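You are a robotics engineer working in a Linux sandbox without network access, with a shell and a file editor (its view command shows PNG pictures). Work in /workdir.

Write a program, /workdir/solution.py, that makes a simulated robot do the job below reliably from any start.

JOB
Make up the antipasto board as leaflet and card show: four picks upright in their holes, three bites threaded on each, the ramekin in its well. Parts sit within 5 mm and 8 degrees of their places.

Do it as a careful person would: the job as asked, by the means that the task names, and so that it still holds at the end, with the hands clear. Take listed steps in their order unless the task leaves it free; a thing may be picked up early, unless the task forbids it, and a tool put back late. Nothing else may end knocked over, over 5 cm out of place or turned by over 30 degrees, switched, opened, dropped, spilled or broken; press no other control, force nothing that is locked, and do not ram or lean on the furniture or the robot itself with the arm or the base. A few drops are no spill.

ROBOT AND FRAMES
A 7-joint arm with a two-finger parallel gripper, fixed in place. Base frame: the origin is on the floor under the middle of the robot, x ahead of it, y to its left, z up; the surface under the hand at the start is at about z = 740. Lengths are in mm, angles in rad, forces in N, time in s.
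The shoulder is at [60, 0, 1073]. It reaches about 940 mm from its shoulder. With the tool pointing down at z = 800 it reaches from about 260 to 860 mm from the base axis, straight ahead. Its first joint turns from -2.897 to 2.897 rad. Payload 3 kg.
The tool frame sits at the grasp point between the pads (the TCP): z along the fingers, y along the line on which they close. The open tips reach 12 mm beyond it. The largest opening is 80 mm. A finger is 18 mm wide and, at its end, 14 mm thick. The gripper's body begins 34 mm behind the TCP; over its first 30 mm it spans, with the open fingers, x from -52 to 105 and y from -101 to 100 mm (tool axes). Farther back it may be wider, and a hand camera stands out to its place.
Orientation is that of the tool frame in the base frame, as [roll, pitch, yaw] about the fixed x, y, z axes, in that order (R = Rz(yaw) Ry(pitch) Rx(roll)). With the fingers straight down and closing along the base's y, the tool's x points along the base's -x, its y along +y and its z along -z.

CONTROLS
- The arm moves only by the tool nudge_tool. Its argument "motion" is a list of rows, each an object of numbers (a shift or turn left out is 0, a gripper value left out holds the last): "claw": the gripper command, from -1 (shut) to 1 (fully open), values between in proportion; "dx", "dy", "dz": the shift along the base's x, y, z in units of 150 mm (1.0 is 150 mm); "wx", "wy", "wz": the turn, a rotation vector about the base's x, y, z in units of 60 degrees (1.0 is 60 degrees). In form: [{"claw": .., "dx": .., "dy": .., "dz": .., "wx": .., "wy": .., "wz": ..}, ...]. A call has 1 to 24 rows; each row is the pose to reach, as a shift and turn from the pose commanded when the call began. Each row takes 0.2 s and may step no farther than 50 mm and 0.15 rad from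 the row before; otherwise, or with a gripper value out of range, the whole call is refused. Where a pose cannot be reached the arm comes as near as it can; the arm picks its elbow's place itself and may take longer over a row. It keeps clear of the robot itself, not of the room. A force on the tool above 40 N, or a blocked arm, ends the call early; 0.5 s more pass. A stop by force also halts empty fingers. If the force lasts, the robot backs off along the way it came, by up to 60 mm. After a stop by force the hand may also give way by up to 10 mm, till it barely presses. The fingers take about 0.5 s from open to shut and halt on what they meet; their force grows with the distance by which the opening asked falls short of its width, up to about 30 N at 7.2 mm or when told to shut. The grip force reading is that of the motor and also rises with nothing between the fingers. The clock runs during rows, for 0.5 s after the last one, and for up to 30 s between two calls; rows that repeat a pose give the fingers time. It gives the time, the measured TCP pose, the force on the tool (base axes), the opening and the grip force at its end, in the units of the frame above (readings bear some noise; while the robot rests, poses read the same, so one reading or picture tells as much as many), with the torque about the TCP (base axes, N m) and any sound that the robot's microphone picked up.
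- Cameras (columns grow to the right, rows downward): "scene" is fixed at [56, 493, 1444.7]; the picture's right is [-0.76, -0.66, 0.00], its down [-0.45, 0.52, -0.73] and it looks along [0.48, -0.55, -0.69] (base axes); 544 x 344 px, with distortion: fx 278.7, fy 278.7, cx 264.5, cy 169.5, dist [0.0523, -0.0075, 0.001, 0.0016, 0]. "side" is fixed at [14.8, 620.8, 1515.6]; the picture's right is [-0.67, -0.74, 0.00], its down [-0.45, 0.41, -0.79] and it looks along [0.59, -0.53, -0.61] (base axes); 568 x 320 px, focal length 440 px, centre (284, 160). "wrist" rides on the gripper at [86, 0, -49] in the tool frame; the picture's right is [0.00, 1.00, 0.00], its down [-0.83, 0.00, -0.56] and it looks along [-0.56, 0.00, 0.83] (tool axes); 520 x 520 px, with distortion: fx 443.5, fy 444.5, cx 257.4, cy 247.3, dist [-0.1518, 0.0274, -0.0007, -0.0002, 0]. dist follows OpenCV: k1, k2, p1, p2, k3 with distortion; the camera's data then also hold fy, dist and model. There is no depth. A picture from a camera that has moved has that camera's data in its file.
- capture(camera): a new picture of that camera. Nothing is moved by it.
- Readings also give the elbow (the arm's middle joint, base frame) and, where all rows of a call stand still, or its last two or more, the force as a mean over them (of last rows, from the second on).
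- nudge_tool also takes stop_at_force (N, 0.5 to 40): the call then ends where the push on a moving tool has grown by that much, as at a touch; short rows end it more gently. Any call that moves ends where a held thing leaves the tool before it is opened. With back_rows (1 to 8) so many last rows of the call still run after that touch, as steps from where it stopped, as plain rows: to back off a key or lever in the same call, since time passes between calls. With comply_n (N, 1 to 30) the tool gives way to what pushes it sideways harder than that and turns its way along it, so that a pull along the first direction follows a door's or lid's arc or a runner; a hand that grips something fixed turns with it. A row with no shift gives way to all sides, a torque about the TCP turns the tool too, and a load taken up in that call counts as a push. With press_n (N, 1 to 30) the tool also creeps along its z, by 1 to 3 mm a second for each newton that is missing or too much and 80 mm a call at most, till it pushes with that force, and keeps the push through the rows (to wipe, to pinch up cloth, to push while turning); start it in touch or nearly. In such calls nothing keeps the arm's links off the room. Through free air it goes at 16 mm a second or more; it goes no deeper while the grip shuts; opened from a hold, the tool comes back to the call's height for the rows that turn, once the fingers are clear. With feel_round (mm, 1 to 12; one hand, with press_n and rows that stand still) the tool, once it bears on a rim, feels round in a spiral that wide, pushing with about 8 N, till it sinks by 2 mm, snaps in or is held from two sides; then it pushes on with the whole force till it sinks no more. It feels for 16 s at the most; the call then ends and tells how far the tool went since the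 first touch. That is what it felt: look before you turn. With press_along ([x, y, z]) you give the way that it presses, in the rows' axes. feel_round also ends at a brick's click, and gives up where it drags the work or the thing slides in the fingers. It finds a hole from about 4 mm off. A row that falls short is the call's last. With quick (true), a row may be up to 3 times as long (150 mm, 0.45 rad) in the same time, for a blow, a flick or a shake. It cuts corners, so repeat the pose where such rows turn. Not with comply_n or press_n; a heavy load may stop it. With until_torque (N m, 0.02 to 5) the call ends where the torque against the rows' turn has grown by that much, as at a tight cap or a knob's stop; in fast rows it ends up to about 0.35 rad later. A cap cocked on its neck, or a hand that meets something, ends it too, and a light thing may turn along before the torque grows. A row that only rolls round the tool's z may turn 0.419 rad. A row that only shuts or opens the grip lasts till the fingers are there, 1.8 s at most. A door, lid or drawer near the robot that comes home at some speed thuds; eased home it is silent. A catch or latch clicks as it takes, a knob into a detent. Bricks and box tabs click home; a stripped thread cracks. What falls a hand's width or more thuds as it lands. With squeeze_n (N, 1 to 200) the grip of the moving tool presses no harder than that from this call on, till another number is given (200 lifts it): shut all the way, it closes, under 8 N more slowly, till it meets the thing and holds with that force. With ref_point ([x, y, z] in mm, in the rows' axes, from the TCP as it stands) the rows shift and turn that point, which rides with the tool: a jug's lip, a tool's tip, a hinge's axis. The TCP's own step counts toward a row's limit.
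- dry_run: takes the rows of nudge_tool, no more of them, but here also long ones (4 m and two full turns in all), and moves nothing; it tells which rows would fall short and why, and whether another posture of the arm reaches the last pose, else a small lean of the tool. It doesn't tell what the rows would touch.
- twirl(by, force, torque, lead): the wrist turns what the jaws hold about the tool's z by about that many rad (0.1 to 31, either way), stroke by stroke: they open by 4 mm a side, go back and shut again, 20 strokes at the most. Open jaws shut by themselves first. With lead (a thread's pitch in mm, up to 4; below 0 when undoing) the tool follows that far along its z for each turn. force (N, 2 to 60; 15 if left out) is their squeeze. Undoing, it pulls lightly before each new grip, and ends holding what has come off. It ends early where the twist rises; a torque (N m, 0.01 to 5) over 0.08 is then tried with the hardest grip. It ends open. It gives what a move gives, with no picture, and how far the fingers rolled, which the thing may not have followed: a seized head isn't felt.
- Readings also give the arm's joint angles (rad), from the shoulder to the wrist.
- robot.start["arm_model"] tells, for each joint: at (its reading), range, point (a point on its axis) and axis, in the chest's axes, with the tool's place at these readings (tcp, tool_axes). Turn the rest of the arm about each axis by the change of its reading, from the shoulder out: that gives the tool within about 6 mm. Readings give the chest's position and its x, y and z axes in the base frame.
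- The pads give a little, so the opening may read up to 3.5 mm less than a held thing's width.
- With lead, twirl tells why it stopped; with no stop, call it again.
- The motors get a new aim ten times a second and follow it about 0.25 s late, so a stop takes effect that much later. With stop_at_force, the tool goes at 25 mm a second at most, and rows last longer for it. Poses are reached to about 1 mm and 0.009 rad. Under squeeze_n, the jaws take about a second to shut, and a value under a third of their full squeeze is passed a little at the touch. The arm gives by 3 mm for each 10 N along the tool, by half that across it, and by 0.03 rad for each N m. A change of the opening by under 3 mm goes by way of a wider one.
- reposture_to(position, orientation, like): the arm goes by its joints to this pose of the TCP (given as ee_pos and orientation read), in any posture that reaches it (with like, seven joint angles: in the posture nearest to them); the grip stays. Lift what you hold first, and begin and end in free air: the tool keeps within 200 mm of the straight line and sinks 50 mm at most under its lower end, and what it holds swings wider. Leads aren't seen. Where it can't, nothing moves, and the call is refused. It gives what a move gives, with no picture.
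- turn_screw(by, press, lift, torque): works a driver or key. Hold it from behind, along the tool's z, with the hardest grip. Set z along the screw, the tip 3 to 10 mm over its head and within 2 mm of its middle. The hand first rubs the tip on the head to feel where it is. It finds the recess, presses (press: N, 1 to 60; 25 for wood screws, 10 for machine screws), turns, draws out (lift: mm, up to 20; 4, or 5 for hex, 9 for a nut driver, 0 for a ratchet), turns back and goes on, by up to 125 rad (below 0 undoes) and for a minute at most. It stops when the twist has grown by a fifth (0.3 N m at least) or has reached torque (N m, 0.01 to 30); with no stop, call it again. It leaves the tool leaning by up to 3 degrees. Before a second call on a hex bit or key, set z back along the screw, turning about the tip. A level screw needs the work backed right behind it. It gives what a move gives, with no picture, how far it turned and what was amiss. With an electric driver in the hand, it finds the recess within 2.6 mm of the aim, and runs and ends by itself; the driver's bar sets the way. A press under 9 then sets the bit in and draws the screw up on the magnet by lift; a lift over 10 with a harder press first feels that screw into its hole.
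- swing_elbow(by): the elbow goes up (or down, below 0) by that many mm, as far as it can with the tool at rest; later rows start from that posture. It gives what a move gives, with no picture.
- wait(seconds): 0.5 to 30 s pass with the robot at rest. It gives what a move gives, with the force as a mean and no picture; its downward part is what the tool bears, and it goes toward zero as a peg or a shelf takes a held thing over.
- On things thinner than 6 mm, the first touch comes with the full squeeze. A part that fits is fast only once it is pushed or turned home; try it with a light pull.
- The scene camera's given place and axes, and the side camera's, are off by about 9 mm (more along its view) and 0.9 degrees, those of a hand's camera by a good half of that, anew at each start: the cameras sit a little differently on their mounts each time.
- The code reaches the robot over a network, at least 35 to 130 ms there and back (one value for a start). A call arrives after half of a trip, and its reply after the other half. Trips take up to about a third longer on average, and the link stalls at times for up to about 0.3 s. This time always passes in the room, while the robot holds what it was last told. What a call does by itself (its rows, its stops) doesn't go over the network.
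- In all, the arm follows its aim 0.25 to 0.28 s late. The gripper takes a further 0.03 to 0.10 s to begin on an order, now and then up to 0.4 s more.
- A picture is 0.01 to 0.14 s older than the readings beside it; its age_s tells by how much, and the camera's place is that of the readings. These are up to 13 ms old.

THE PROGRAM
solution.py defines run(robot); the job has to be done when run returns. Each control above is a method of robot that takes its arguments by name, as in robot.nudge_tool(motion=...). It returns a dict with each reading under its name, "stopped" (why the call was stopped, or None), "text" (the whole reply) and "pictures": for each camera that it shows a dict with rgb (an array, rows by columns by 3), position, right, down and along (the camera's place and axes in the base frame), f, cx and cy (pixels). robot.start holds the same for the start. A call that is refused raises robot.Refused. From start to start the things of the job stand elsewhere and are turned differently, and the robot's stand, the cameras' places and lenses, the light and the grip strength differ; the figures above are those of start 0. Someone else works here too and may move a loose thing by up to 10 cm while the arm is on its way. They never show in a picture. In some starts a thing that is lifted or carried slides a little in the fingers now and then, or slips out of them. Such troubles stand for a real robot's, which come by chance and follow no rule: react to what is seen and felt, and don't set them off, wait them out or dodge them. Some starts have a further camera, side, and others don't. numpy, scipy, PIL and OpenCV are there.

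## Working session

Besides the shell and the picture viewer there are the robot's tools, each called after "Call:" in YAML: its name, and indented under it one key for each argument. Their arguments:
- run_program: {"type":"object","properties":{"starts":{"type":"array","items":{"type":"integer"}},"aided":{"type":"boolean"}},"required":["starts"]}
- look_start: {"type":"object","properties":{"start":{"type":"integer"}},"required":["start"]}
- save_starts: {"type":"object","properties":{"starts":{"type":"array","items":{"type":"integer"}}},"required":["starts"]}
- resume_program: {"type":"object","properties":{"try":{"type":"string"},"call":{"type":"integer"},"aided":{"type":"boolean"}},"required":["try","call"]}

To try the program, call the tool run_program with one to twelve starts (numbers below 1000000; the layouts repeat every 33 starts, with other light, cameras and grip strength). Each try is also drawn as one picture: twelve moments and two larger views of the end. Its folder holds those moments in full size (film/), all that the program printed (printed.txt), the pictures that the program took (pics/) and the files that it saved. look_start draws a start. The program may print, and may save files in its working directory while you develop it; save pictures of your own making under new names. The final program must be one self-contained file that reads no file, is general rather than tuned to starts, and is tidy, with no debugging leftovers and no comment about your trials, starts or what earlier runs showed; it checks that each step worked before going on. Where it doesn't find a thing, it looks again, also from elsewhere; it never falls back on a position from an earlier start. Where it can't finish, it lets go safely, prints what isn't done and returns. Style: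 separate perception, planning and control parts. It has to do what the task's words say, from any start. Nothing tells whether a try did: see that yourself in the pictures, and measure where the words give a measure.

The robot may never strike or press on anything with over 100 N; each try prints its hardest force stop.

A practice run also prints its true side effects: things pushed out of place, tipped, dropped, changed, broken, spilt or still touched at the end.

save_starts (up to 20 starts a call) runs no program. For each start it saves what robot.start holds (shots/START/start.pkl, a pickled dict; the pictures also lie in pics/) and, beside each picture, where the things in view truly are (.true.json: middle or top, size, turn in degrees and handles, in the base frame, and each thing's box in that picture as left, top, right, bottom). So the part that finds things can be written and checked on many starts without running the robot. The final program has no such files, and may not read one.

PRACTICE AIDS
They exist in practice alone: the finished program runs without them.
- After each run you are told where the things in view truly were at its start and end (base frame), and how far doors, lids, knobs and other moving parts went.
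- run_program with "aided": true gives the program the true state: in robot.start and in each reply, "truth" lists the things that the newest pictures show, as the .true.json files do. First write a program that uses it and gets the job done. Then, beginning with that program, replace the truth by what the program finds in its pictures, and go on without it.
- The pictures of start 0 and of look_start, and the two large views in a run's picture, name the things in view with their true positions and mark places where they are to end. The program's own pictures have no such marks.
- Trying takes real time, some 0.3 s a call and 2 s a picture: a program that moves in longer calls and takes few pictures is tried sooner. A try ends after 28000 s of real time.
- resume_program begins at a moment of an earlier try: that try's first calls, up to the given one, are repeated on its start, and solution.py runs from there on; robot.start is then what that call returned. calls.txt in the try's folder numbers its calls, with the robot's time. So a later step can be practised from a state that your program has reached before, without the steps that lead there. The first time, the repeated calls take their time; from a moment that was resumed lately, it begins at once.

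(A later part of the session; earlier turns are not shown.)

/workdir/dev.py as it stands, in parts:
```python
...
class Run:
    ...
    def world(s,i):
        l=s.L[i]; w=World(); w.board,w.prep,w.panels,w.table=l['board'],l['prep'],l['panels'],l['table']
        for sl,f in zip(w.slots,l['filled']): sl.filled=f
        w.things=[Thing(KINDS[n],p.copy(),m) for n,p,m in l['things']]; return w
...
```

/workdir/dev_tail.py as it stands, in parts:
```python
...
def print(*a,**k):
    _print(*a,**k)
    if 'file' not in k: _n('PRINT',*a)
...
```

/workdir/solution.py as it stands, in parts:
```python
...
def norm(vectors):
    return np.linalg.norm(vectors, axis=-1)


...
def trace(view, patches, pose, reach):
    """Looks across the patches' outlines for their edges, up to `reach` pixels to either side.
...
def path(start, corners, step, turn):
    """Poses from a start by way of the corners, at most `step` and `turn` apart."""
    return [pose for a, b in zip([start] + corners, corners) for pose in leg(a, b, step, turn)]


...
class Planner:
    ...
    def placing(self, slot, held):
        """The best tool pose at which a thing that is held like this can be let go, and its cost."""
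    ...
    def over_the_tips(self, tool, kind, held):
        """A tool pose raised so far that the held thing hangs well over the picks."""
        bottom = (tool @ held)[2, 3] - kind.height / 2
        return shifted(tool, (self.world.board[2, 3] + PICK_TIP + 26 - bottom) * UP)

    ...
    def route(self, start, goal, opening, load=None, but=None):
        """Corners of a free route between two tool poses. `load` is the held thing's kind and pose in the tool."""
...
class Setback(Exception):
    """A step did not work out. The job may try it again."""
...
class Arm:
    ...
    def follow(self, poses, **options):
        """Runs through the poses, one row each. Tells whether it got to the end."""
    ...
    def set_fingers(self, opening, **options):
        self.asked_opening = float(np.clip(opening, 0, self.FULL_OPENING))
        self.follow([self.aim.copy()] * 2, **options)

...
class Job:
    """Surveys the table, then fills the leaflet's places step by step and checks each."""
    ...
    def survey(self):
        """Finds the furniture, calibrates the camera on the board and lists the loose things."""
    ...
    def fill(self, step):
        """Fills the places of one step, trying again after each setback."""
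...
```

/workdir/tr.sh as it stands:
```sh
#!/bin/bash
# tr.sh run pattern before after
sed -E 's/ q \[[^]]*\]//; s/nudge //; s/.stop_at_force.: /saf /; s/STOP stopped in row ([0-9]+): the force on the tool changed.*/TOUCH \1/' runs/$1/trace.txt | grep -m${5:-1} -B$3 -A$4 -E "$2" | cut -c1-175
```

```bash
cd /workdir && cat > test_tail3.py <<'E'

_rng=np.random.default_rng(int(__import__('time').time()*1000)%100000)
_hover=Job.hover; _count=[0]
def _hover2(self,slot):
    if _count[0]<4 and slot.label not in _seen:
        _seen.add(slot.label); _count[0]+=1
        seat,_=self.planner.placing(slot,self.load[1]); goal=self.planner.over_the_tips(seat,*self.load)
        corners=self.planner.route(self.arm.aim,goal,self.arm.span,self.load)
        poses=path(self.arm.aim,corners,30.0,0.11); share=_rng.uniform(0.05,0.85); n=max(1,int(share*len(poses)))
        self.arm.follow(poses[:n]); self.arm.set_fingers(16); self.arm.set_fingers(0)
        raise Setback('TEST drop at %.2f %s'%(share,self.arm.reading['ee_pos']))
    return _hover(self,slot)
_seen=set()
def _run_picks(self):
    self.survey(); self.fill(self.world.steps[0])
Job.hover=_hover2; Job.run=_run_picks
E
cat src/p*.py test_tail3.py dev_tail.py > solution.py && python3 -m py_compile solution.py && python3 - <<'E'
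import re,glob,numpy as np
for f in sorted(glob.glob('runs/0[12][0-9]_start*/trace.txt')):
    if int(f[5:8])<15: continue
    L=open(f).read().split('\n'); last=None
    for i,l in enumerate(L):
        m=re.match(r'\d+ t(\d+) nudge (\d+) .*? (\S+) \[([-\d., ]+)\] op',l)
        if m:
            p=np.array(eval(m[4])); t=int(m[1])
            if m[3]=='pick_up' and 'squeeze' in l: last=(t,p)
            if 'held thing left' in l and last:
                who=next(x for x in L[i:] if x.startswith('PRINT'))[6:].split()[0]
                print(f[5:16],who,'dt',t-last[0],'xy',round(np.linalg.norm((p-last[1])[:2])),'dz',round(p[2]-last[1][2]),m[3][:14],end=' | ')
E
```

```text
015_start25 ramekin dt 2 xy 0 dz 44 pick_up | 015_start48 tomato dt 5 xy 55 dz 165 go<hover<put_i | 017_start52 salami dt 2 xy 2 dz 45 pick_up | 017_start54 olive dt 5 xy 9 dz 153 go<hover<put_i | 017_start54 olive dt 7 xy 296 dz 164 go<hover<put_i | 017_start59 salami dt 3 xy 1 dz 46 pick_up | 017_start63 salami dt 7 xy 108 dz 209 go<hover<put_i | 017_start63 ramekin dt 4 xy 105 dz 80 go<hover<put_i | 019_start64 cheese dt 3 xy 0 dz 45 pick_up | 019_start64 olive dt 8 xy 390 dz 123 go<hover<put_i | 019_start64 olive dt 9 xy 365 dz 154 go<hover<put_i | 019_start65 olive dt 0 xy 0 dz 0 pick_up | 019_start66 tomato dt 8 xy 360 dz 165 go<hover<put_i | 019_start66 tomato dt 7 xy 100 dz 164 go<hover<put_i | 019_start85 cheese dt 6 xy 50 dz 164 go<hover<put_i | 020_start75 mozzarella dt 3 xy 1 dz 44 pick_up | 020_start75 tomato dt 7 xy 315 dz 163 go<hover<put_i | 020_start77 cheese dt 6 xy 133 dz 154 go<hover<put_i | 024_start77 pick dt 6 xy 287 dz 137 go<hover<put_i | 024_start77 tomato dt 11 xy 122 dz 152 go<hover<put_i | 024_start77 olive dt 3 xy 1 dz 46 pick_up | 024_start82 salami dt 5 xy 3 dz 164 go<hover<put_i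 | 024_start82 mozzarella dt 12 xy 433 dz 194 go<_put2 | 024_start82 ramekin dt 3 xy 1 dz 47 pick_up | 025_start86 tomato dt 4 xy 3 dz 154 go<hover<put_i | 025_start86 olive dt 7 xy 179 dz 156 go<hover<put_i | 025_start89 pick dt 5 xy 5 dz 155 go<hover<put_i | 025_start91 The dt 8 xy 362 dz 156 put_in | 025_start92 tomato dt 8 xy 289 dz 166 go<hover<put_i | 025_start94 mozzarella dt 5 xy 63 dz 165 go<hover<put_i | 025_start94 tomato dt 4 xy 2 dz 155 go<hover<put_i | 025_start94 tomato dt 5 xy 18 dz 155 go<hover<put_i | 
```

Call:
run_program:
  starts: [89,84,86,87,88,90,91,92]
  aided: true

```text
start 89: the program ran to its end; ended at 396 s after 198 calls; force stops 0; side effects: none; picture: runs/026_start89/film.png
truly, at the start (base frame, mm): antipasto board middle [632.0, 108.0, 756.0], turned -89.0 degrees; cocktail pick middle [568.0, 451.0, 812.0], turned -95.0 degrees; cocktail pick middle [565.0, 411.0, 812.0], turned -95.0 degrees; cocktail pick middle [562.0, 371.0, 812.0], turned -95.0 degrees; cocktail pick middle [559.0, 331.0, 812.0], turned -95.0 degrees; olive ramekin middle [694.0, 328.0, 757.0], turned 77.0 degrees; mozzarella ball middle [827.0, -183.0, 752.0], turned 48.0 degrees; cherry tomato middle [787.0, 63.0, 752.0], turned -56.0 degrees; green olive middle [594.0, -365.0, 752.0], turned 43.0 degrees; salami chunk middle [625.0, -186.0, 758.0], turned -37.0 degrees; cheese cube middle [588.0, -312.0, 760.0], turned -36.0 degrees; green olive middle [727.0, 48.0, 752.0], turned 55.0 degrees; mozzarella ball middle [429.0, -40.0, 752.0], turned -114.0 degrees; cherry tomato middle [519.0, -5.0, 752.0], turned 41.0 degrees; green olive middle [773.0, -61.0, 752.0], turned 65.0 degrees; salami chunk middle [661.0, -309.0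, 758.0], turned 34.0 degrees
truly, at the end (base frame, mm): antipasto board middle [632.0, 108.0, 756.0], turned -89.0 degrees; cocktail pick middle [631.0, 175.0, 816.0], turned -36.0 degrees; cocktail pick middle [632.0, 116.0, 816.0], turned -54.0 degrees; cocktail pick middle [633.0, 59.0, 816.0], turned 113.0 degrees; cocktail pick middle [630.0, 233.0, 816.0], turned 170.0 degrees; olive ramekin middle [694.0, 328.0, 757.0], turned 77.0 degrees; mozzarella ball middle [827.0, -183.0, 752.0], turned 48.0 degrees; cherry tomato middle [787.0, 63.0, 752.0], turned -56.0 degrees; green olive middle [594.0, -365.0, 752.0], turned 43.0 degrees; salami chunk middle [625.0, -186.0, 758.0], turned -37.0 degrees; cheese cube middle [588.0, -312.0, 760.0], turned -36.0 degrees; green olive middle [727.0, 48.0, 752.0], turned 55.0 degrees; mozzarella ball middle [429.0, -40.0, 752.0], turned -114.0 degrees; cherry tomato middle [519.0, -5.0, 752.0], turned 41.0 degrees; green olive middle [773.0, -61.0, 752.0], turned 65.0 degrees; salami chunk middle [661.0, -309.0, 758.0], turned 34.0 degrees
pick 1: TEST drop at 0.38 [562.8, 370.9, 1006.6]
pick 2: TEST drop at 0.76 [624.5, 226.8, 1007.4]
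pick 3: TEST drop at 0.44 [587.7, 317.0, 1006.2]
pick 3: the fingers met something beside the pick
pick 4: TEST drop at 0.25 [588.9, 315.9, 1006.2]
Not done: mozzarella on pick 1, salami on pick 2, mozzarella on pick 3, salami on pick 4, tomato on pick 1, cheese on pick 2, tomato on pick 3, cheese on pick 4, olive on pick 1, olive on pick 2, olive on pick 3, olive on pick 4, ramekin in its well

start 84: the program ran to its end; ended at 782 s after 361 calls; force stops 0; side effects: none; picture: runs/026_start84/film.png
truly, at the start (base frame, mm): antipasto board middle [515.0, 232.0, 756.0], turned 8.0 degrees; cocktail pick middle [553.0, 470.0, 812.0], turned -66.0 degrees; cocktail pick middle [570.0, 433.0, 812.0], turned -66.0 degrees; cocktail pick middle [586.0, 397.0, 812.0], turned -66.0 degrees; cocktail pick middle [602.0, 360.0, 812.0], turned -66.0 degrees; olive ramekin middle [704.0, 419.0, 757.0], turned 135.0 degrees; mozzarella ball middle [704.0, -333.0, 752.0], turned -126.0 degrees; cherry tomato middle [420.0, -52.0, 752.0], turned 90.0 degrees; green olive middle [755.0, -271.0, 752.0], turned -145.0 degrees; salami chunk middle [645.0, 29.0, 748.0], turned 79.0 degrees; cheese cube middle [586.0, -105.0, 760.0], turned -4.0 degrees; green olive middle [670.0, -115.0, 762.0], turned 69.0 degrees; mozzarella ball middle [393.0, -228.0, 752.0], turned -148.0 degrees; cherry tomato middle [548.0, 18.0, 752.0], turned -139.0 degrees; green olive middle [696.0, 93.0, 752.0], turned -59.0 degrees; salami chunk middle [717.0, 166.0, 748.0], turned 178.0 degrees
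truly, at the end (base frame, mm): antipasto board middle [515.0, 232.0, 756.0], turned 8.0 degrees; cocktail pick middle [449.0, 223.0, 816.0], turned -132.0 degrees; cocktail pick middle [506.0, 230.0, 816.0], turned -64.0 degrees; cocktail pick middle [391.0, 216.0, 816.0], turned -122.0 degrees; cocktail pick middle [568.0, 331.0, 745.0], turned 85.0 degrees; olive ramekin middle [704.0, 419.0, 757.0], turned 135.0 degrees; mozzarella ball middle [704.0, -333.0, 752.0], turned -126.0 degrees; cherry tomato middle [420.0, -52.0, 752.0], turned 90.0 degrees; green olive middle [755.0, -271.0, 752.0], turned -145.0 degrees; salami chunk middle [645.0, 29.0, 748.0], turned 79.0 degrees; cheese cube middle [586.0, -105.0, 760.0], turned -4.0 degrees; green olive middle [670.0, -115.0, 762.0], turned 69.0 degrees; mozzarella ball middle [393.0, -228.0, 752.0], turned -148.0 degrees; cherry tomato middle [548.0, 18.0, 752.0], turned -139.0 degrees; green olive middle [696.0, 93.0, 752.0], turned -59.0 degrees; salami chunk middle [717.0, 166.0, 748.0], turned 178.0 degrees
pick 1: TEST drop at 0.51 [497.8, 284.2, 950.3]
pick 2: TEST drop at 0.54 [538.2, 361.6, 1007.2]
pick 3: found no grasp for the pick
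pick 3: TEST drop at 0.70 [521.3, 285.6, 1005.9]
pick 4: found no grasp for the pick
pick 4: the pick is not where it was
pick 4: found no grasp for the pick
pick 4: found no grasp for the pick
pick 4: found no grasp for the pick
pick 4: found no grasp for the pick
pick 4: found no grasp for the pick
pick 4: found no grasp for the pick
pick 4: found no grasp for the pick
pick 4: found no grasp for the pick
pick 4: found no grasp for the pick
Giving up: too many setbacks in one step
Not done: pick 4, mozzarella on pick 1, salami on pick 2, mozzarella on pick 3, salami on pick 4, tomato on pick 1, cheese on pick 2, tomato on pick 3, cheese on pick 4, olive on pick 1, olive on pick 2, olive on pick 3, olive on pick 4, ramekin in its well

start 86: the program ran to its end; ended at 416 s after 196 calls; force stops 0; side effects: none; picture: runs/026_start86/film.png
truly, at the start (base frame, mm): antipasto board middle [319.0, 434.0, 756.0], turned -165.0 degrees; cocktail pick middle [207.0, 787.0, 812.0], turned -18.0 degrees; cocktail pick middle [245.0, 774.0, 812.0], turned -18.0 degrees; cocktail pick middle [283.0, 762.0, 812.0], turned -18.0 degrees; cocktail pick middle [321.0, 750.0, 812.0], turned -18.0 degrees; olive ramekin middle [420.0, 678.0, 757.0], turned -43.0 degrees; mozzarella ball middle [496.0, 568.0, 752.0], turned 123.0 degrees; cherry tomato middle [756.0, 310.0, 762.0], turned -2.0 degrees; green olive middle [542.0, 323.0, 762.0], turned 128.0 degrees; salami chunk middle [433.0, 250.0, 748.0], turned -77.0 degrees; cheese cube middle [702.0, 402.0, 755.0], turned 169.0 degrees; green olive middle [532.0, 193.0, 752.0], turned -74.0 degrees; mozzarella ball middle [764.0, 178.0, 752.0], turned 79.0 degrees; cherry tomato middle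 [595.0, 202.0, 752.0], turned 28.0 degrees; green olive middle [646.0, 293.0, 762.0], turned -36.0 degrees; salami chunk middle [653.0, 81.0, 748.0], turned -52.0 degrees
truly, at the end (base frame, mm): antipasto board middle [319.0, 434.0, 756.0], turned -165.0 degrees; cocktail pick middle [328.0, 437.0, 816.0], turned -101.0 degrees; cocktail pick middle [272.0, 422.0, 816.0], turned -94.0 degrees; cocktail pick middle [440.0, 466.0, 816.0], turned -158.0 degrees; cocktail pick middle [384.0, 451.0, 816.0], turned -140.0 degrees; olive ramekin middle [420.0, 678.0, 757.0], turned -43.0 degrees; mozzarella ball middle [496.0, 568.0, 752.0], turned 123.0 degrees; cherry tomato middle [756.0, 310.0, 762.0], turned -2.0 degrees; green olive middle [542.0, 323.0, 762.0], turned 128.0 degrees; salami chunk middle [433.0, 250.0, 748.0], turned -77.0 degrees; cheese cube middle [702.0, 402.0, 755.0], turned 169.0 degrees; green olive middle [532.0, 193.0, 752.0], turned -74.0 degrees; mozzarella ball middle [764.0, 178.0, 752.0], turned 79.0 degrees; cherry tomato middle [595.0, 202.0, 752.0], turned 28.0 degrees; green olive middle [646.0, 293.0, 762.0], turned -36.0 degrees; salami chunk middle [653.0, 81.0, 748.0], turned -52.0 degrees
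pick 1: TEST drop at 0.64 [374.7, 602.5, 1003.7]
pick 2: TEST drop at 0.61 [349.3, 590.4, 1007.0]
pick 3: it did not end in its place
pick 4: TEST drop at 0.11 [312.2, 560.2, 881.7]
Not done: mozzarella on pick 1, salami on pick 2, mozzarella on pick 3, salami on pick 4, tomato on pick 1, cheese on pick 2, tomato on pick 3, cheese on pick 4, olive on pick 1, olive on pick 2, olive on pick 3, olive on pick 4, ramekin in its well

start 87: the program ran to its end; ended at 542 s after 266 calls; force stops 0; side effects: none; picture: runs/026_start87/film.png
truly, at the start (base frame, mm): antipasto board middle [593.0, 150.0, 756.0], turned -90.0 degrees; cocktail pick middle [550.0, 489.0, 812.0], turned -93.0 degrees; cocktail pick middle [548.0, 449.0, 812.0], turned -93.0 degrees; cocktail pick middle [546.0, 409.0, 812.0], turned -93.0 degrees; cocktail pick middle [544.0, 369.0, 812.0], turned -93.0 degrees; olive ramekin middle [434.0, 197.0, 757.0], turned -69.0 degrees; mozzarella ball middle [452.0, -86.0, 752.0], turned -75.0 degrees; cherry tomato middle [696.0, -367.0, 752.0], turned -34.0 degrees; green olive middle [787.0, -216.0, 752.0], turned -175.0 degrees; salami chunk middle [557.0, -288.0, 754.0], turned -67.0 degrees; cheese cube middle [646.0, -99.0, 760.0], turned 3.0 degrees; green olive middle [560.0, -94.0, 762.0], turned 47.0 degrees; mozzarella ball middle [703.0, 171.0, 752.0], turned 99.0 degrees; cherry tomato middle [816.0, -60.0, 752.0], turned -59.0 degrees; green olive middle [458.0, -23.0, 752.0], turned -151.0 degrees; salami chunk middle [448.0, -168.0, 748.0], turned 75.0 degrees
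truly, at the end (base frame, mm): antipasto board middle [593.0, 150.0, 756.0], turned -90.0 degrees; cocktail pick middle [593.0, 159.0, 816.0], turned 13.0 degrees; cocktail pick middle [593.0, 217.0, 816.0], turned 165.0 degrees; cocktail pick middle [593.0, 276.0, 816.0], turned 136.0 degrees; cocktail pick middle [593.0, 101.0, 816.0], turned 156.0 degrees; olive ramekin middle [434.0, 197.0, 757.0], turned -69.0 degrees; mozzarella ball middle [452.0, -86.0, 752.0], turned -75.0 degrees; cherry tomato middle [696.0, -367.0, 752.0], turned -34.0 degrees; green olive middle [787.0, -216.0, 752.0], turned -175.0 degrees; salami chunk middle [557.0, -288.0, 754.0], turned -67.0 degrees; cheese cube middle [646.0, -99.0, 760.0], turned 3.0 degrees; green olive middle [560.0, -94.0, 762.0], turned 47.0 degrees; mozzarella ball middle [703.0, 171.0, 752.0], turned 99.0 degrees; cherry tomato middle [816.0, -60.0, 752.0], turned -59.0 degrees; green olive middle [458.0, -23.0, 752.0], turned -151.0 degrees; salami chunk middle [448.0, -168.0, 748.0], turned 75.0 degrees
pick 1: TEST drop at 0.64 [579.8, 305.8, 968.6]
pick 2: TEST drop at 0.34 [548.9, 450.3, 1007.5]
pick 3: TEST drop at 0.69 [598.1, 280.2, 1005.4]
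pick 3: could not make out how the pick lies
pick 4: the pick does not lie as it was measured
pick 4: it did not end in its place
pick 4: could not make out how the pick lies
pick 4: could not make out how the pick lies
pick 4: could not make out how the pick lies
pick 4: could not make out how the pick lies
pick 4: the pick does not lie as it was measured
Not done: mozzarella on pick 1, salami on pick 2, mozzarella on pick 3, salami on pick 4, tomato on pick 1, cheese on pick 2, tomato on pick 3, cheese on pick 4, olive on pick 1, olive on pick 2, olive on pick 3, olive on pick 4, ramekin in its well

start 88: the program ran to its end; ended at 379 s after 198 calls; force stops 0; side effects: none; picture: runs/026_start88/film.png
truly, at the start (base frame, mm): antipasto board middle [554.0, 263.0, 756.0], turned 94.0 degrees; cocktail pick middle [499.0, 585.0, 812.0], turned -110.0 degrees; cocktail pick middle [485.0, 547.0, 812.0], turned -110.0 degrees; cocktail pick middle [471.0, 510.0, 812.0], turned -110.0 degrees; cocktail pick middle [457.0, 472.0, 812.0], turned -110.0 degrees; olive ramekin middle [630.0, 504.0, 757.0], turned 170.0 degrees; mozzarella ball middle [612.0, -93.0, 762.0], turned 118.0 degrees; cherry tomato middle [689.0, 303.0, 752.0], turned -113.0 degrees; green olive middle [687.0, 150.0, 752.0], turned -96.0 degrees; salami chunk middle [470.0, -15.0, 748.0], turned -29.0 degrees; cheese cube middle [831.0, 22.0, 750.0], turned -175.0 degrees; green olive middle [710.0, 95.0, 752.0], turned 154.0 degrees; mozzarella ball middle [577.0, -150.0, 762.0], turned 89.0 degrees; cherry tomato middle [711.0, 201.0, 752.0], turned -175.0 degrees; green olive middle [566.0, -237.0, 752.0], turned 56.0 degrees; salami chunk middle [728.0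, -147.0, 754.0], turned -52.0 degrees
truly, at the end (base frame, mm): antipasto board middle [554.0, 263.0, 756.0], turned 94.0 degrees; cocktail pick middle [560.0, 196.0, 816.0], turned -138.0 degrees; cocktail pick middle [563.0, 138.0, 816.0], turned -114.0 degrees; cocktail pick middle [555.0, 254.0, 816.0], turned -65.0 degrees; cocktail pick middle [551.0, 312.0, 816.0], turned 20.0 degrees; olive ramekin middle [630.0, 504.0, 757.0], turned 170.0 degrees; mozzarella ball middle [612.0, -93.0, 762.0], turned 118.0 degrees; cherry tomato middle [689.0, 303.0, 752.0], turned -113.0 degrees; green olive middle [687.0, 150.0, 752.0], turned -96.0 degrees; salami chunk middle [470.0, -15.0, 748.0], turned -29.0 degrees; cheese cube middle [831.0, 22.0, 750.0], turned -175.0 degrees; green olive middle [710.0, 95.0, 752.0], turned 154.0 degrees; mozzarella ball middle [577.0, -150.0, 762.0], turned 89.0 degrees; cherry tomato middle [711.0, 201.0, 752.0], turned -175.0 degrees; green olive middle [566.0, -237.0, 752.0], turned 56.0 degrees; salami chunk middle [728.0, -147.0, 754.0], turned -52.0 degrees
pick 1: TEST drop at 0.46 [526.3, 344.2, 938.8]
pick 2: TEST drop at 0.40 [499.6, 457.5, 1006.6]
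pick 3: the pick does not lie as it was measured
pick 3: TEST drop at 0.52 [538.0, 350.9, 948.2]
pick 4: it did not end in its place
Not done: mozzarella on pick 1, salami on pick 2, mozzarella on pick 3, salami on pick 4, tomato on pick 1, cheese on pick 2, tomato on pick 3, cheese on pick 4, olive on pick 1, olive on pick 2, olive on pick 3, olive on pick 4, ramekin in its well

start 90: the program ran to its end; ended at 681 s after 298 calls; force stops 0; side effects: none; picture: runs/026_start90/film.png
truly, at the start (base frame, mm): antipasto board middle [513.0, 173.0, 756.0], turned 12.0 degrees; cocktail pick middle [502.0, 456.0, 812.0], turned -63.0 degrees; cocktail pick middle [520.0, 420.0, 812.0], turned -63.0 degrees; cocktail pick middle [539.0, 384.0, 812.0], turned -63.0 degrees; cocktail pick middle [557.0, 349.0, 812.0], turned -63.0 degrees; olive ramekin middle [661.0, 380.0, 757.0], turned -139.0 degrees; mozzarella ball middle [743.0, -27.0, 752.0], turned 92.0 degrees; cherry tomato middle [684.0, -32.0, 752.0], turned -150.0 degrees; green olive middle [751.0, -391.0, 752.0], turned 154.0 degrees; salami chunk middle [778.0, -237.0, 748.0], turned 38.0 degrees; cheese cube middle [688.0, -104.0, 760.0], turned -93.0 degrees; green olive middle [533.0, -180.0, 762.0], turned 155.0 degrees; mozzarella ball middle [632.0, -35.0, 752.0], turned -25.0 degrees; cherry tomato middle [501.0, -376.0, 752.0], turned 175.0 degrees; green olive middle [494.0, -90.0, 752.0], turned 45.0 degrees; salami chunk middle [663.0, -431.0, 748.0], turned -2.0 degrees
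truly, at the end (base frame, mm): antipasto board middle [513.0, 173.0, 756.0], turned 12.0 degrees; cocktail pick middle [561.0, 183.0, 816.0], turned 31.0 degrees; cocktail pick middle [391.0, 147.0, 816.0], turned -173.0 degrees; cocktail pick middle [504.0, 171.0, 816.0], turned 66.0 degrees; cocktail pick middle [447.0, 160.0, 816.0], turned 170.0 degrees; olive ramekin middle [661.0, 380.0, 757.0], turned -139.0 degrees; mozzarella ball middle [743.0, -27.0, 752.0], turned 92.0 degrees; cherry tomato middle [684.0, -32.0, 752.0], turned -150.0 degrees; green olive middle [751.0, -391.0, 752.0], turned 154.0 degrees; salami chunk middle [778.0, -237.0, 748.0], turned 38.0 degrees; cheese cube middle [688.0, -104.0, 760.0], turned -93.0 degrees; green olive middle [533.0, -180.0, 762.0], turned 155.0 degrees; mozzarella ball middle [632.0, -35.0, 752.0], turned -25.0 degrees; cherry tomato middle [501.0, -376.0, 752.0], turned 175.0 degrees; green olive middle [494.0, -90.0, 752.0], turned 45.0 degrees; cheese cube middle [714.0, -177.0, 760.0], turned -98.0 degrees
pick 1: TEST drop at 0.65 [456.0, 226.0, 1005.8]
pick 2: TEST drop at 0.45 [506.6, 382.8, 1006.1]
pick 3: TEST drop at 0.11 [311.5, 443.0, 804.5]
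pick 3: the fingers shut to 1.0 mm, which is not a pick
pick 4: the fingers shut to 0.0 mm, which is not a pick
pick 4: it did not end in its place
pick 4: the pick is not where it was
Not done: mozzarella on pick 1, salami on pick 2, mozzarella on pick 3, salami on pick 4, tomato on pick 1, cheese on pick 2, tomato on pick 3, cheese on pick 4, olive on pick 1, olive on pick 2, olive on pick 3, olive on pick 4, ramekin in its well

start 91: the program ran to its end; ended at 542 s after 286 calls; force stops 0; side effects: none; picture: runs/026_start91/film.png
truly, at the start (base frame, mm): antipasto board middle [698.0, 150.0, 756.0], turned 85.0 degrees; cocktail pick middle [599.0, 489.0, 812.0], turned -101.0 degrees; cocktail pick middle [591.0, 450.0, 812.0], turned -101.0 degrees; cocktail pick middle [584.0, 411.0, 812.0], turned -101.0 degrees; cocktail pick middle [576.0, 371.0, 812.0], turned -101.0 degrees; olive ramekin middle [717.0, 388.0, 757.0], turned -66.0 degrees; mozzarella ball middle [438.0, -97.0, 752.0], turned 92.0 degrees; cherry tomato middle [632.0, -358.0, 752.0], turned -140.0 degrees; green olive middle [724.0, -321.0, 752.0], turned -165.0 degrees; salami chunk middle [518.0, -105.0, 748.0], turned -153.0 degrees; cheese cube middle [662.0, -277.0, 760.0], turned 29.0 degrees; green olive middle [818.0, -128.0, 752.0], turned -175.0 degrees; mozzarella ball middle [515.0, -13.0, 752.0], turned 166.0 degrees; cherry tomato middle [849.0, -290.0, 752.0], turned -118.0 degrees; green olive middle [757.0, -161.0, 762.0], turned 88.0 degrees; salami chunk middle [817.0, -62.0, 748.0], turned 56.0 degrees
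truly, at the end (base frame, mm): antipasto board middle [698.0, 150.0, 756.0], turned 85.0 degrees; cocktail pick middle [692.0, 84.0, 816.0], turned -133.0 degrees; cocktail pick middle [697.0, 141.0, 816.0], turned -28.0 degrees; cocktail pick middle [686.0, 25.0, 816.0], turned 61.0 degrees; cocktail pick middle [703.0, 199.0, 816.0], turned 2.0 degrees; olive ramekin middle [717.0, 388.0, 757.0], turned -66.0 degrees; mozzarella ball middle [438.0, -97.0, 752.0], turned 92.0 degrees; cherry tomato middle [632.0, -358.0, 752.0], turned -140.0 degrees; green olive middle [724.0, -321.0, 752.0], turned -165.0 degrees; salami chunk middle [518.0, -105.0, 748.0], turned -153.0 degrees; cheese cube middle [662.0, -277.0, 760.0], turned 29.0 degrees; green olive middle [818.0, -128.0, 752.0], turned -175.0 degrees; mozzarella ball middle [515.0, -13.0, 752.0], turned 166.0 degrees; cherry tomato middle [849.0, -290.0, 752.0], turned -118.0 degrees; green olive middle [757.0, -161.0, 762.0], turned 88.0 degrees; salami chunk middle [817.0, -62.0, 748.0], turned 56.0 degrees
pick 1: TEST drop at 0.60 [668.3, 163.5, 964.4]
pick 2: TEST drop at 0.15 [603.5, 429.7, 903.8]
pick 3: TEST drop at 0.79 [691.7, 176.9, 996.0]
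pick 3: the pick is not where it was
pick 3: the pick does not lie as it was measured
pick 3: could not make out how the pick lies
pick 3: could not make out how the pick lies
pick 3: could not make out how the pick lies
pick 3: could not make out how the pick lies
pick 3: the fingers met something beside the pick
pick 4: TEST drop at 0.43 [681.2, 175.7, 940.9]
pick 4: the pick is not where it was
pick 4: could not make out how the pick lies
Not done: mozzarella on pick 1, salami on pick 2, mozzarella on pick 3, salami on pick 4, tomato on pick 1, cheese on pick 2, tomato on pick 3, cheese on pick 4, olive on pick 1, olive on pick 2, olive on pick 3, olive on pick 4, ramekin in its well

start 92: the program ran to its end; ended at 380 s after 205 calls; force stops 0; side effects: none; picture: runs/026_start92/film.png
truly, at the start (base frame, mm): antipasto board middle [552.0, 166.0, 756.0], turned 175.0 degrees; cocktail pick middle [502.0, 461.0, 812.0], turned -100.0 degrees; cocktail pick middle [495.0, 421.0, 812.0], turned -100.0 degrees; cocktail pick middle [488.0, 382.0, 812.0], turned -100.0 degrees; cocktail pick middle [482.0, 343.0, 812.0], turned -100.0 degrees; olive ramekin middle [682.0, 411.0, 757.0], turned 88.0 degrees; mozzarella ball middle [421.0, -58.0, 752.0], turned 158.0 degrees; cherry tomato middle [761.0, -197.0, 752.0], turned -59.0 degrees; green olive middle [659.0, -20.0, 752.0], turned -47.0 degrees; salami chunk middle [561.0, 52.0, 748.0], turned 10.0 degrees; cheese cube middle [366.0, -85.0, 750.0], turned 18.0 degrees; green olive middle [595.0, 3.0, 752.0], turned 129.0 degrees; mozzarella ball middle [774.0, -271.0, 752.0], turned -129.0 degrees; cherry tomato middle [707.0, -384.0, 752.0], turned -119.0 degrees;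 green olive middle [667.0, 24.0, 752.0], turned -84.0 degrees; salami chunk middle [514.0, -269.0, 753.0], turned 47.0 degrees
truly, at the end (base frame, mm): antipasto board middle [552.0, 166.0, 756.0], turned 175.0 degrees; cocktail pick middle [560.0, 165.0, 816.0], turned 34.0 degrees; cocktail pick middle [618.0, 160.0, 816.0], turned -169.0 degrees; cocktail pick middle [676.0, 156.0, 816.0], turned -55.0 degrees; cocktail pick middle [503.0, 170.0, 816.0], turned 50.0 degrees; olive ramekin middle [682.0, 411.0, 757.0], turned 88.0 degrees; mozzarella ball middle [421.0, -58.0, 752.0], turned 158.0 degrees; cherry tomato middle [761.0, -197.0, 752.0], turned -59.0 degrees; green olive middle [659.0, -20.0, 752.0], turned -47.0 degrees; salami chunk middle [561.0, 52.0, 748.0], turned 10.0 degrees; cheese cube middle [366.0, -85.0, 750.0], turned 18.0 degrees; green olive middle [595.0, 3.0, 752.0], turned 129.0 degrees; mozzarella ball middle [774.0, -271.0, 752.0], turned -129.0 degrees; cherry tomato middle [707.0, -384.0, 752.0], turned -119.0 degrees; green olive middle [667.0, 24.0, 752.0], turned -84.0 degrees; salami chunk middle [514.0, -269.0, 753.0], turned 47.0 degrees
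pick 1: TEST drop at 0.57 [603.6, 244.3, 961.1]
pick 2: TEST drop at 0.22 [502.0, 461.0, 1004.9]
pick 3: TEST drop at 0.37 [591.3, 219.7, 922.0]
pick 4: the pick does not lie as it was measured
pick 4: TEST drop at 0.30 [579.4, 212.4, 929.0]
pick 4: the pick does not lie as it was measured
pick 4: the pick does not lie as it was measured
Not done: mozzarella on pick 1, salami on pick 2, mozzarella on pick 3, salami on pick 4, tomato on pick 1, cheese on pick 2, tomato on pick 3, cheese on pick 4, olive on pick 1, olive on pick 2, olive on pick 3, olive on pick 4, ramekin in its well
```

```bash
cd /workdir && for s in 86 88; do echo == $s; ./tr.sh 026_start$s "did not end in its place" 44 2 1 | cut -c1-210 | grep -v "look_at<add_view<check"; done
```

```text
== 86
97 pic 30 look_at<examine<pick_up<_run_picks 
    measure pick [302.4 639.8 744.5] tilt 89 share 0.93/252
98 t213 24  go<look_at<add_view<locate<pick_up<_run_picks [307.4, 646.0, 938.3] op 16.1 F [-0.2, -0.5, -0.8]  
99 t218 23  go<look_at<add_view<locate<pick_up<_run_picks [343.3, 666.5, 893.4] op 16.1 F [-0.8, 0.0, -0.1]  
100 pic 31 look_at<add_view<locate<pick_up<_run_picks 
101 t222 15  go<look_at<add_view<locate<pick_up<_run_picks [300.0, 716.1, 880.7] op 16.1 F [0.5, -0.9, -0.3]  
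102 pic 32 look_at<add_view<locate<pick_up<_run_picks 
    measure pick [302.2 639.6 745.2] tilt 90 share 0.89/501
103 t224 swing 0 {'by': 150} pick_up<_run_picks [300.0, 716.0, 880.0] op 16.1 F [1.0, -1.0, -0.4]  
104 t230 24  go<reach_round<pick_up<_run_picks [279.7, 687.2, 881.4] op 16.1 F [-1.5, -0.1, 0.3]  
105 t234 18  go<reach_round<pick_up<_run_picks [270.2, 672.9, 805.4] op 16.1 F [-0.2, 0.0, 0.4]  
106 pic 33 reach_round<pick_up<_run_picks 
    fit reach_round d [0.  0.1 0. ] [302.2 639.6 745.2] tilt 90 share 0.87/209
107 t235 2  reach_round<pick_up<_run_picks [269.9, 672.8, 791.5] op 16.1 F [0.0, -0.1, -0.6]  
108 t238 9 {saf 4.0} reach_round<pick_up<_run_picks [269.6, 672.5, 757.3] op 16.1 F [0.2, -0.1, -0.3]  
109 t239 2 {'squeeze_n': 200.0} pick_up<_run_picks [269.6, 672.3, 757.1] op 1.5 F [0.5, 0.2, -0.5]  
110 pic 34 pick_up<_run_picks TRUE held [27.8 -0.5 39.2] tilt 90
    measure_held pick was [27.8  0.  39. ] now [27.7 -0.1 38.7] turn [0.3 0.1 0.3] share 0.87/221
111 t241 7  pick_up<_run_picks [269.2, 672.7, 802.8] op 1.5 F [-0.1, -0.1, -0.9]  
112 t247 24  _hover2<put_in<_run_picks [303.2, 581.3, 1012.8] op 1.5 F [-0.3, -0.5, -0.4]  
113 t250 12  _hover2<put_in<_run_picks [326.6, 453.4, 1014.5] op 1.5 F [0.5, -0.6, -0.2]  
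114 t251 2  _hover2<put_in<_run_picks [326.6, 453.5, 1014.5] op 16.4 F [0.1, -0.1, 0.7]  
HEARD  [[1.0, 0.0, 0.0], [0.0, 1.0, 0.0], [0.0, 0.0, 1.0]] heard: thud
115 t252 2  _hover2<put_in<_run_picks [326.7, 453.5, 1014.5] op 0.0 F [0.8, -0.5, 0.1]  
116 t253 2  put_in<_run_picks [326.6, 453.5, 1014.5] op 0.0 F [0.6, 0.3, -0.2]  
117 t255 2  put_in<_run_picks [326.6, 453.5, 1014.5] op 16.1 F [-0.1, -0.5, 0.0]  
118 pic 35 check_place<put_in<_run_picks 
    fit sits_in_place d [0. 0. 0.] [327.6 436.3 816.5] tilt 0 share 0.00/0
    fit sits_in_place d [0. 0. 0.] [327.6 436.3 816.5] tilt 0 share 0.00/0
    fit sits_in_place d [0. 0. 0.] [327.6 436.3 816.5] tilt 0 share 0.00/20
    fit sits_in_place d [0. 0. 0.] [327.6 436.3 816.5] tilt 0 share 0.00/0
    fit sits_in_place d [0. 0. 0.] [327.6 436.3 816.5] tilt 0 share 0.00/20
    fit sits_in_place d [0. 0. 0.] [327.6 436.3 816.5] tilt 0 share 0.00/19
    fit sits_in_place d [0. 0. 0.] [327.6 436.3 816.5] tilt 0 share 0.00/0
    fit sits_in_place d [0. 0. 0.] [327.6 436.3 816.5] tilt 0 share 0.00/20
    fit sits_in_place d [0. 0. 0.] [327.6 436.3 816.5] tilt 0 share 0.00/19
    fit sits_in_place d [0. 0. 0.] [327.6 436.3 816.5] tilt 0 share 0.00/18
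PRINT pick 3: it did not end in its place
126 t275 8  go<look_at<examine<pick_up<_run_picks [343.2, 560.7, 937.4] op 16.1 F [0.1, 0.3, -0.4]  
127 pic 39 look_at<examine<pick_up<_run_picks 
== 88
    fit sits_in_place d [ 0. -0.  0.] [554.8 253.8 816.5] tilt 0 share 0.00/0
    fit sits_in_place d [-0.1 -0.   0.1] [554.7 253.8 816.6] tilt 0 share 0.76/19
145 t285 8  go<look_at<examine<pick_up<_run_picks [558.4, 362.7, 920.1] op 16.2 F [0.4, -0.4, 0.6]  
146 pic 47 look_at<examine<pick_up<_run_picks 
147 t288 4  go<look_at<examine<pick_up<_run_picks [525.1, 307.4, 931.7] op 16.2 F [0.1, 0.6, -0.5]  
148 pic 48 look_at<examine<pick_up<_run_picks 
149 t292 16  go<look_at<examine<pick_up<_run_picks [572.1, 343.3, 932.4] op 16.2 F [0.2, -0.2, 0.7]  
150 pic 49 look_at<examine<pick_up<_run_picks 
    measure pick [526.2 343.3 835.4] tilt 0 share 0.72/204
151 t295 3  go<reach_round<pick_up<_run_picks [525.7, 344.0, 923.9] op 16.2 F [0.2, 0.7, 0.1]  
152 pic 50 reach_round<pick_up<_run_picks 
    fit reach_round d [0.4 0.1 0. ] [526.7 343.4 835.4] tilt 0 share 0.75/117
153 t296 2  reach_round<pick_up<_run_picks [525.7, 343.7, 910.3] op 16.2 F [0.1, 0.0, -0.2]  
154 t299 10 {saf 4.0} reach_round<pick_up<_run_picks [526.2, 343.2, 874.2] op 16.2 F [0.2, -0.5, 0.2]  
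155 t300 2 {'squeeze_n': 200.0} pick_up<_run_picks [526.2, 343.1, 874.2] op 2.3 F [-0.6, 0.0, -0.3]  
156 pic 51 pick_up<_run_picks TRUE held [-0.3  0.1 39.2] tilt 0
    measure_held pick was [ 0.1  0.  38.8] now [ 0.2  0.1 38.9] turn [-0.2  0.2 -0. ] share 0.80/130
157 t302 7  pick_up<_run_picks [526.5, 343.6, 919.1] op 2.3 F [-0.6, 0.9, -0.1]  
158 t308 24  _hover2<put_in<_run_picks [545.5, 318.5, 988.0] op 2.3 F [0.5, 0.5, 0.0]  
159 t308 1  _hover2<put_in<_run_picks [546.9, 317.9, 991.8] op 2.3 F [-0.9, 0.6, 0.0]  
160 t309 2  _hover2<put_in<_run_picks [546.8, 317.9, 991.9] op 16.3 F [1.1, 0.0, -0.2]  
HEARD  [[1.0, 0.0, 0.0], [0.0, 1.0, 0.0], [0.0, 0.0, 1.0]] heard: thud
161 t310 2  _hover2<put_in<_run_picks [546.8, 317.9, 991.8] op 0.0 F [-0.2, -0.5, 0.7]  
162 t312 2  put_in<_run_picks [546.8, 317.9, 991.8] op 0.0 F [1.4, 0.2, 0.0]  
163 t313 2  put_in<_run_picks [546.8, 317.9, 991.8] op 15.9 F [-1.0, -0.1, 0.2]  
164 pic 52 check_place<put_in<_run_picks 
    fit sits_in_place d [-0.1 -0.1 -0.1] [550.6 311.5 816.4] tilt 0 share 0.08/17
    fit sits_in_place d [-0.1 -0.1 -0.1] [550.6 311.5 816.4] tilt 0 share 0.08/17
    fit sits_in_place d [0.  0.2 0.5] [550.6 311.9 817. ] tilt 0 share 0.28/20
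    fit sits_in_place d [-0.1 -0.1 -0.1] [550.6 311.5 816.4] tilt 0 share 0.08/17
    fit sits_in_place d [0.  0.2 0.5] [550.6 311.9 817. ] tilt 0 share 0.28/20
    fit sits_in_place d [ 0.3 -0.1 -0.9] [550.9 311.5 815.6] tilt 0 share 0.08/19
    fit sits_in_place d [-0.1 -0.1 -0.1] [550.6 311.5 816.4] tilt 0 share 0.08/17
    fit sits_in_place d [0.  0.2 0.5] [550.6 311.9 817. ] tilt 0 share 0.28/20
    fit sits_in_place d [ 0.3 -0.1 -0.9] [550.9 311.5 815.6] tilt 0 share 0.08/19
    fit sits_in_place d [-0.1 -0.1 -0.2] [550.5 311.6 816.3] tilt 0 share 0.04/19
PRINT pick 4: it did not end in its place
172 t332 4  go<look_at<examine<pick_up<_run_picks [466.9, 330.4, 980.4] op 15.9 F [-0.5, 0.0, -0.1]  
173 pic 56 look_at<examine<pick_up<_run_picks 
```

```bash
cd /workdir && ./tr.sh 025_start91 "held thing left" 12 8 1 | cut -c1-210
```

```text
27 t75 4  go<reach_round<pick_up [575.5, 371.2, 900.9] op 15.7 F [0.5, 0.1, 0.5]  
28 pic 11 reach_round<pick_up 
    fit reach_round d [-0.1  0.1  0. ] [575.8 371.5 812.6] tilt 0 share 0.91/114
29 t76 2  reach_round<pick_up [575.7, 371.8, 885.8] op 15.7 F [0.5, -0.4, 0.7]  
30 t78 9 {saf 4.0} reach_round<pick_up [576.3, 370.1, 851.4] op 15.7 F [0.5, 0.2, -0.1]  
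31 t79 2 {'squeeze_n': 200.0} pick_up [576.1, 370.2, 851.7] op 2.6 F [-0.2, 0.2, -0.6]  
32 pic 12 pick_up TRUE held [-1.3  0.1 38.7] tilt 0
    measure_held pick was [-0.7  0.  38.8] now [-0.6  0.1 38.8] turn [-0.1 -0.  -0. ] share 0.83/123
33 t81 7  pick_up [574.8, 371.2, 894.1] op 2.6 F [-0.5, 0.3, 0.1]  
34 t86 21  go<hover<put_in [686.3, 25.8, 1008.1] op 0.0 F [0.0, -0.2, -0.3]  
HEARD  [[1.0, 0.0, 0.0], [0.0, 1.0, 0.0], [0.0, 0.0, 1.0]] heard: thud
35 pic 13 hover<put_in TRUE held [1.000e-01 6.000e-01 1.921e+02] tilt 0
36 t87 2  put_in [686.3, 25.9, 1008.0] op 0.0 F [0.1, -0.6, -0.4] STOP stopped in row 1: the held thing left the tool; the commanded pose is  
37 t88 2  put_in [686.3, 25.9, 1008.0] op 16.0 F [0.2, 0.0, -0.1]  
38 pic 14 check_place<put_in 
    fit sits_in_place d [-0.1  0.2 -0. ] [686.   26.1 816.5] tilt 0 share 0.63/15
39 t92 16  go<look_at<add_view<check_place<put_in [663.2, -43.2, 945.4] op 16.0 F [0.1, 0.0, -0.2]  
40 pic 15 look_at<add_view<check_place<put_in 
    fit sits_in_place d [-0.1  0.2 -0. ] [686.   26.1 816.5] tilt 0 share 0.63/15
    fit sits_in_place d [ 0.  -0.1 -0.1] [686.2  25.7 816.4] tilt 0 share 0.84/19
41 t97 17  go<look_at<examine<pick_up [590.0, 367.3, 931.5] op 16.0 F [-0.8, -0.4, 0.3]  
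```

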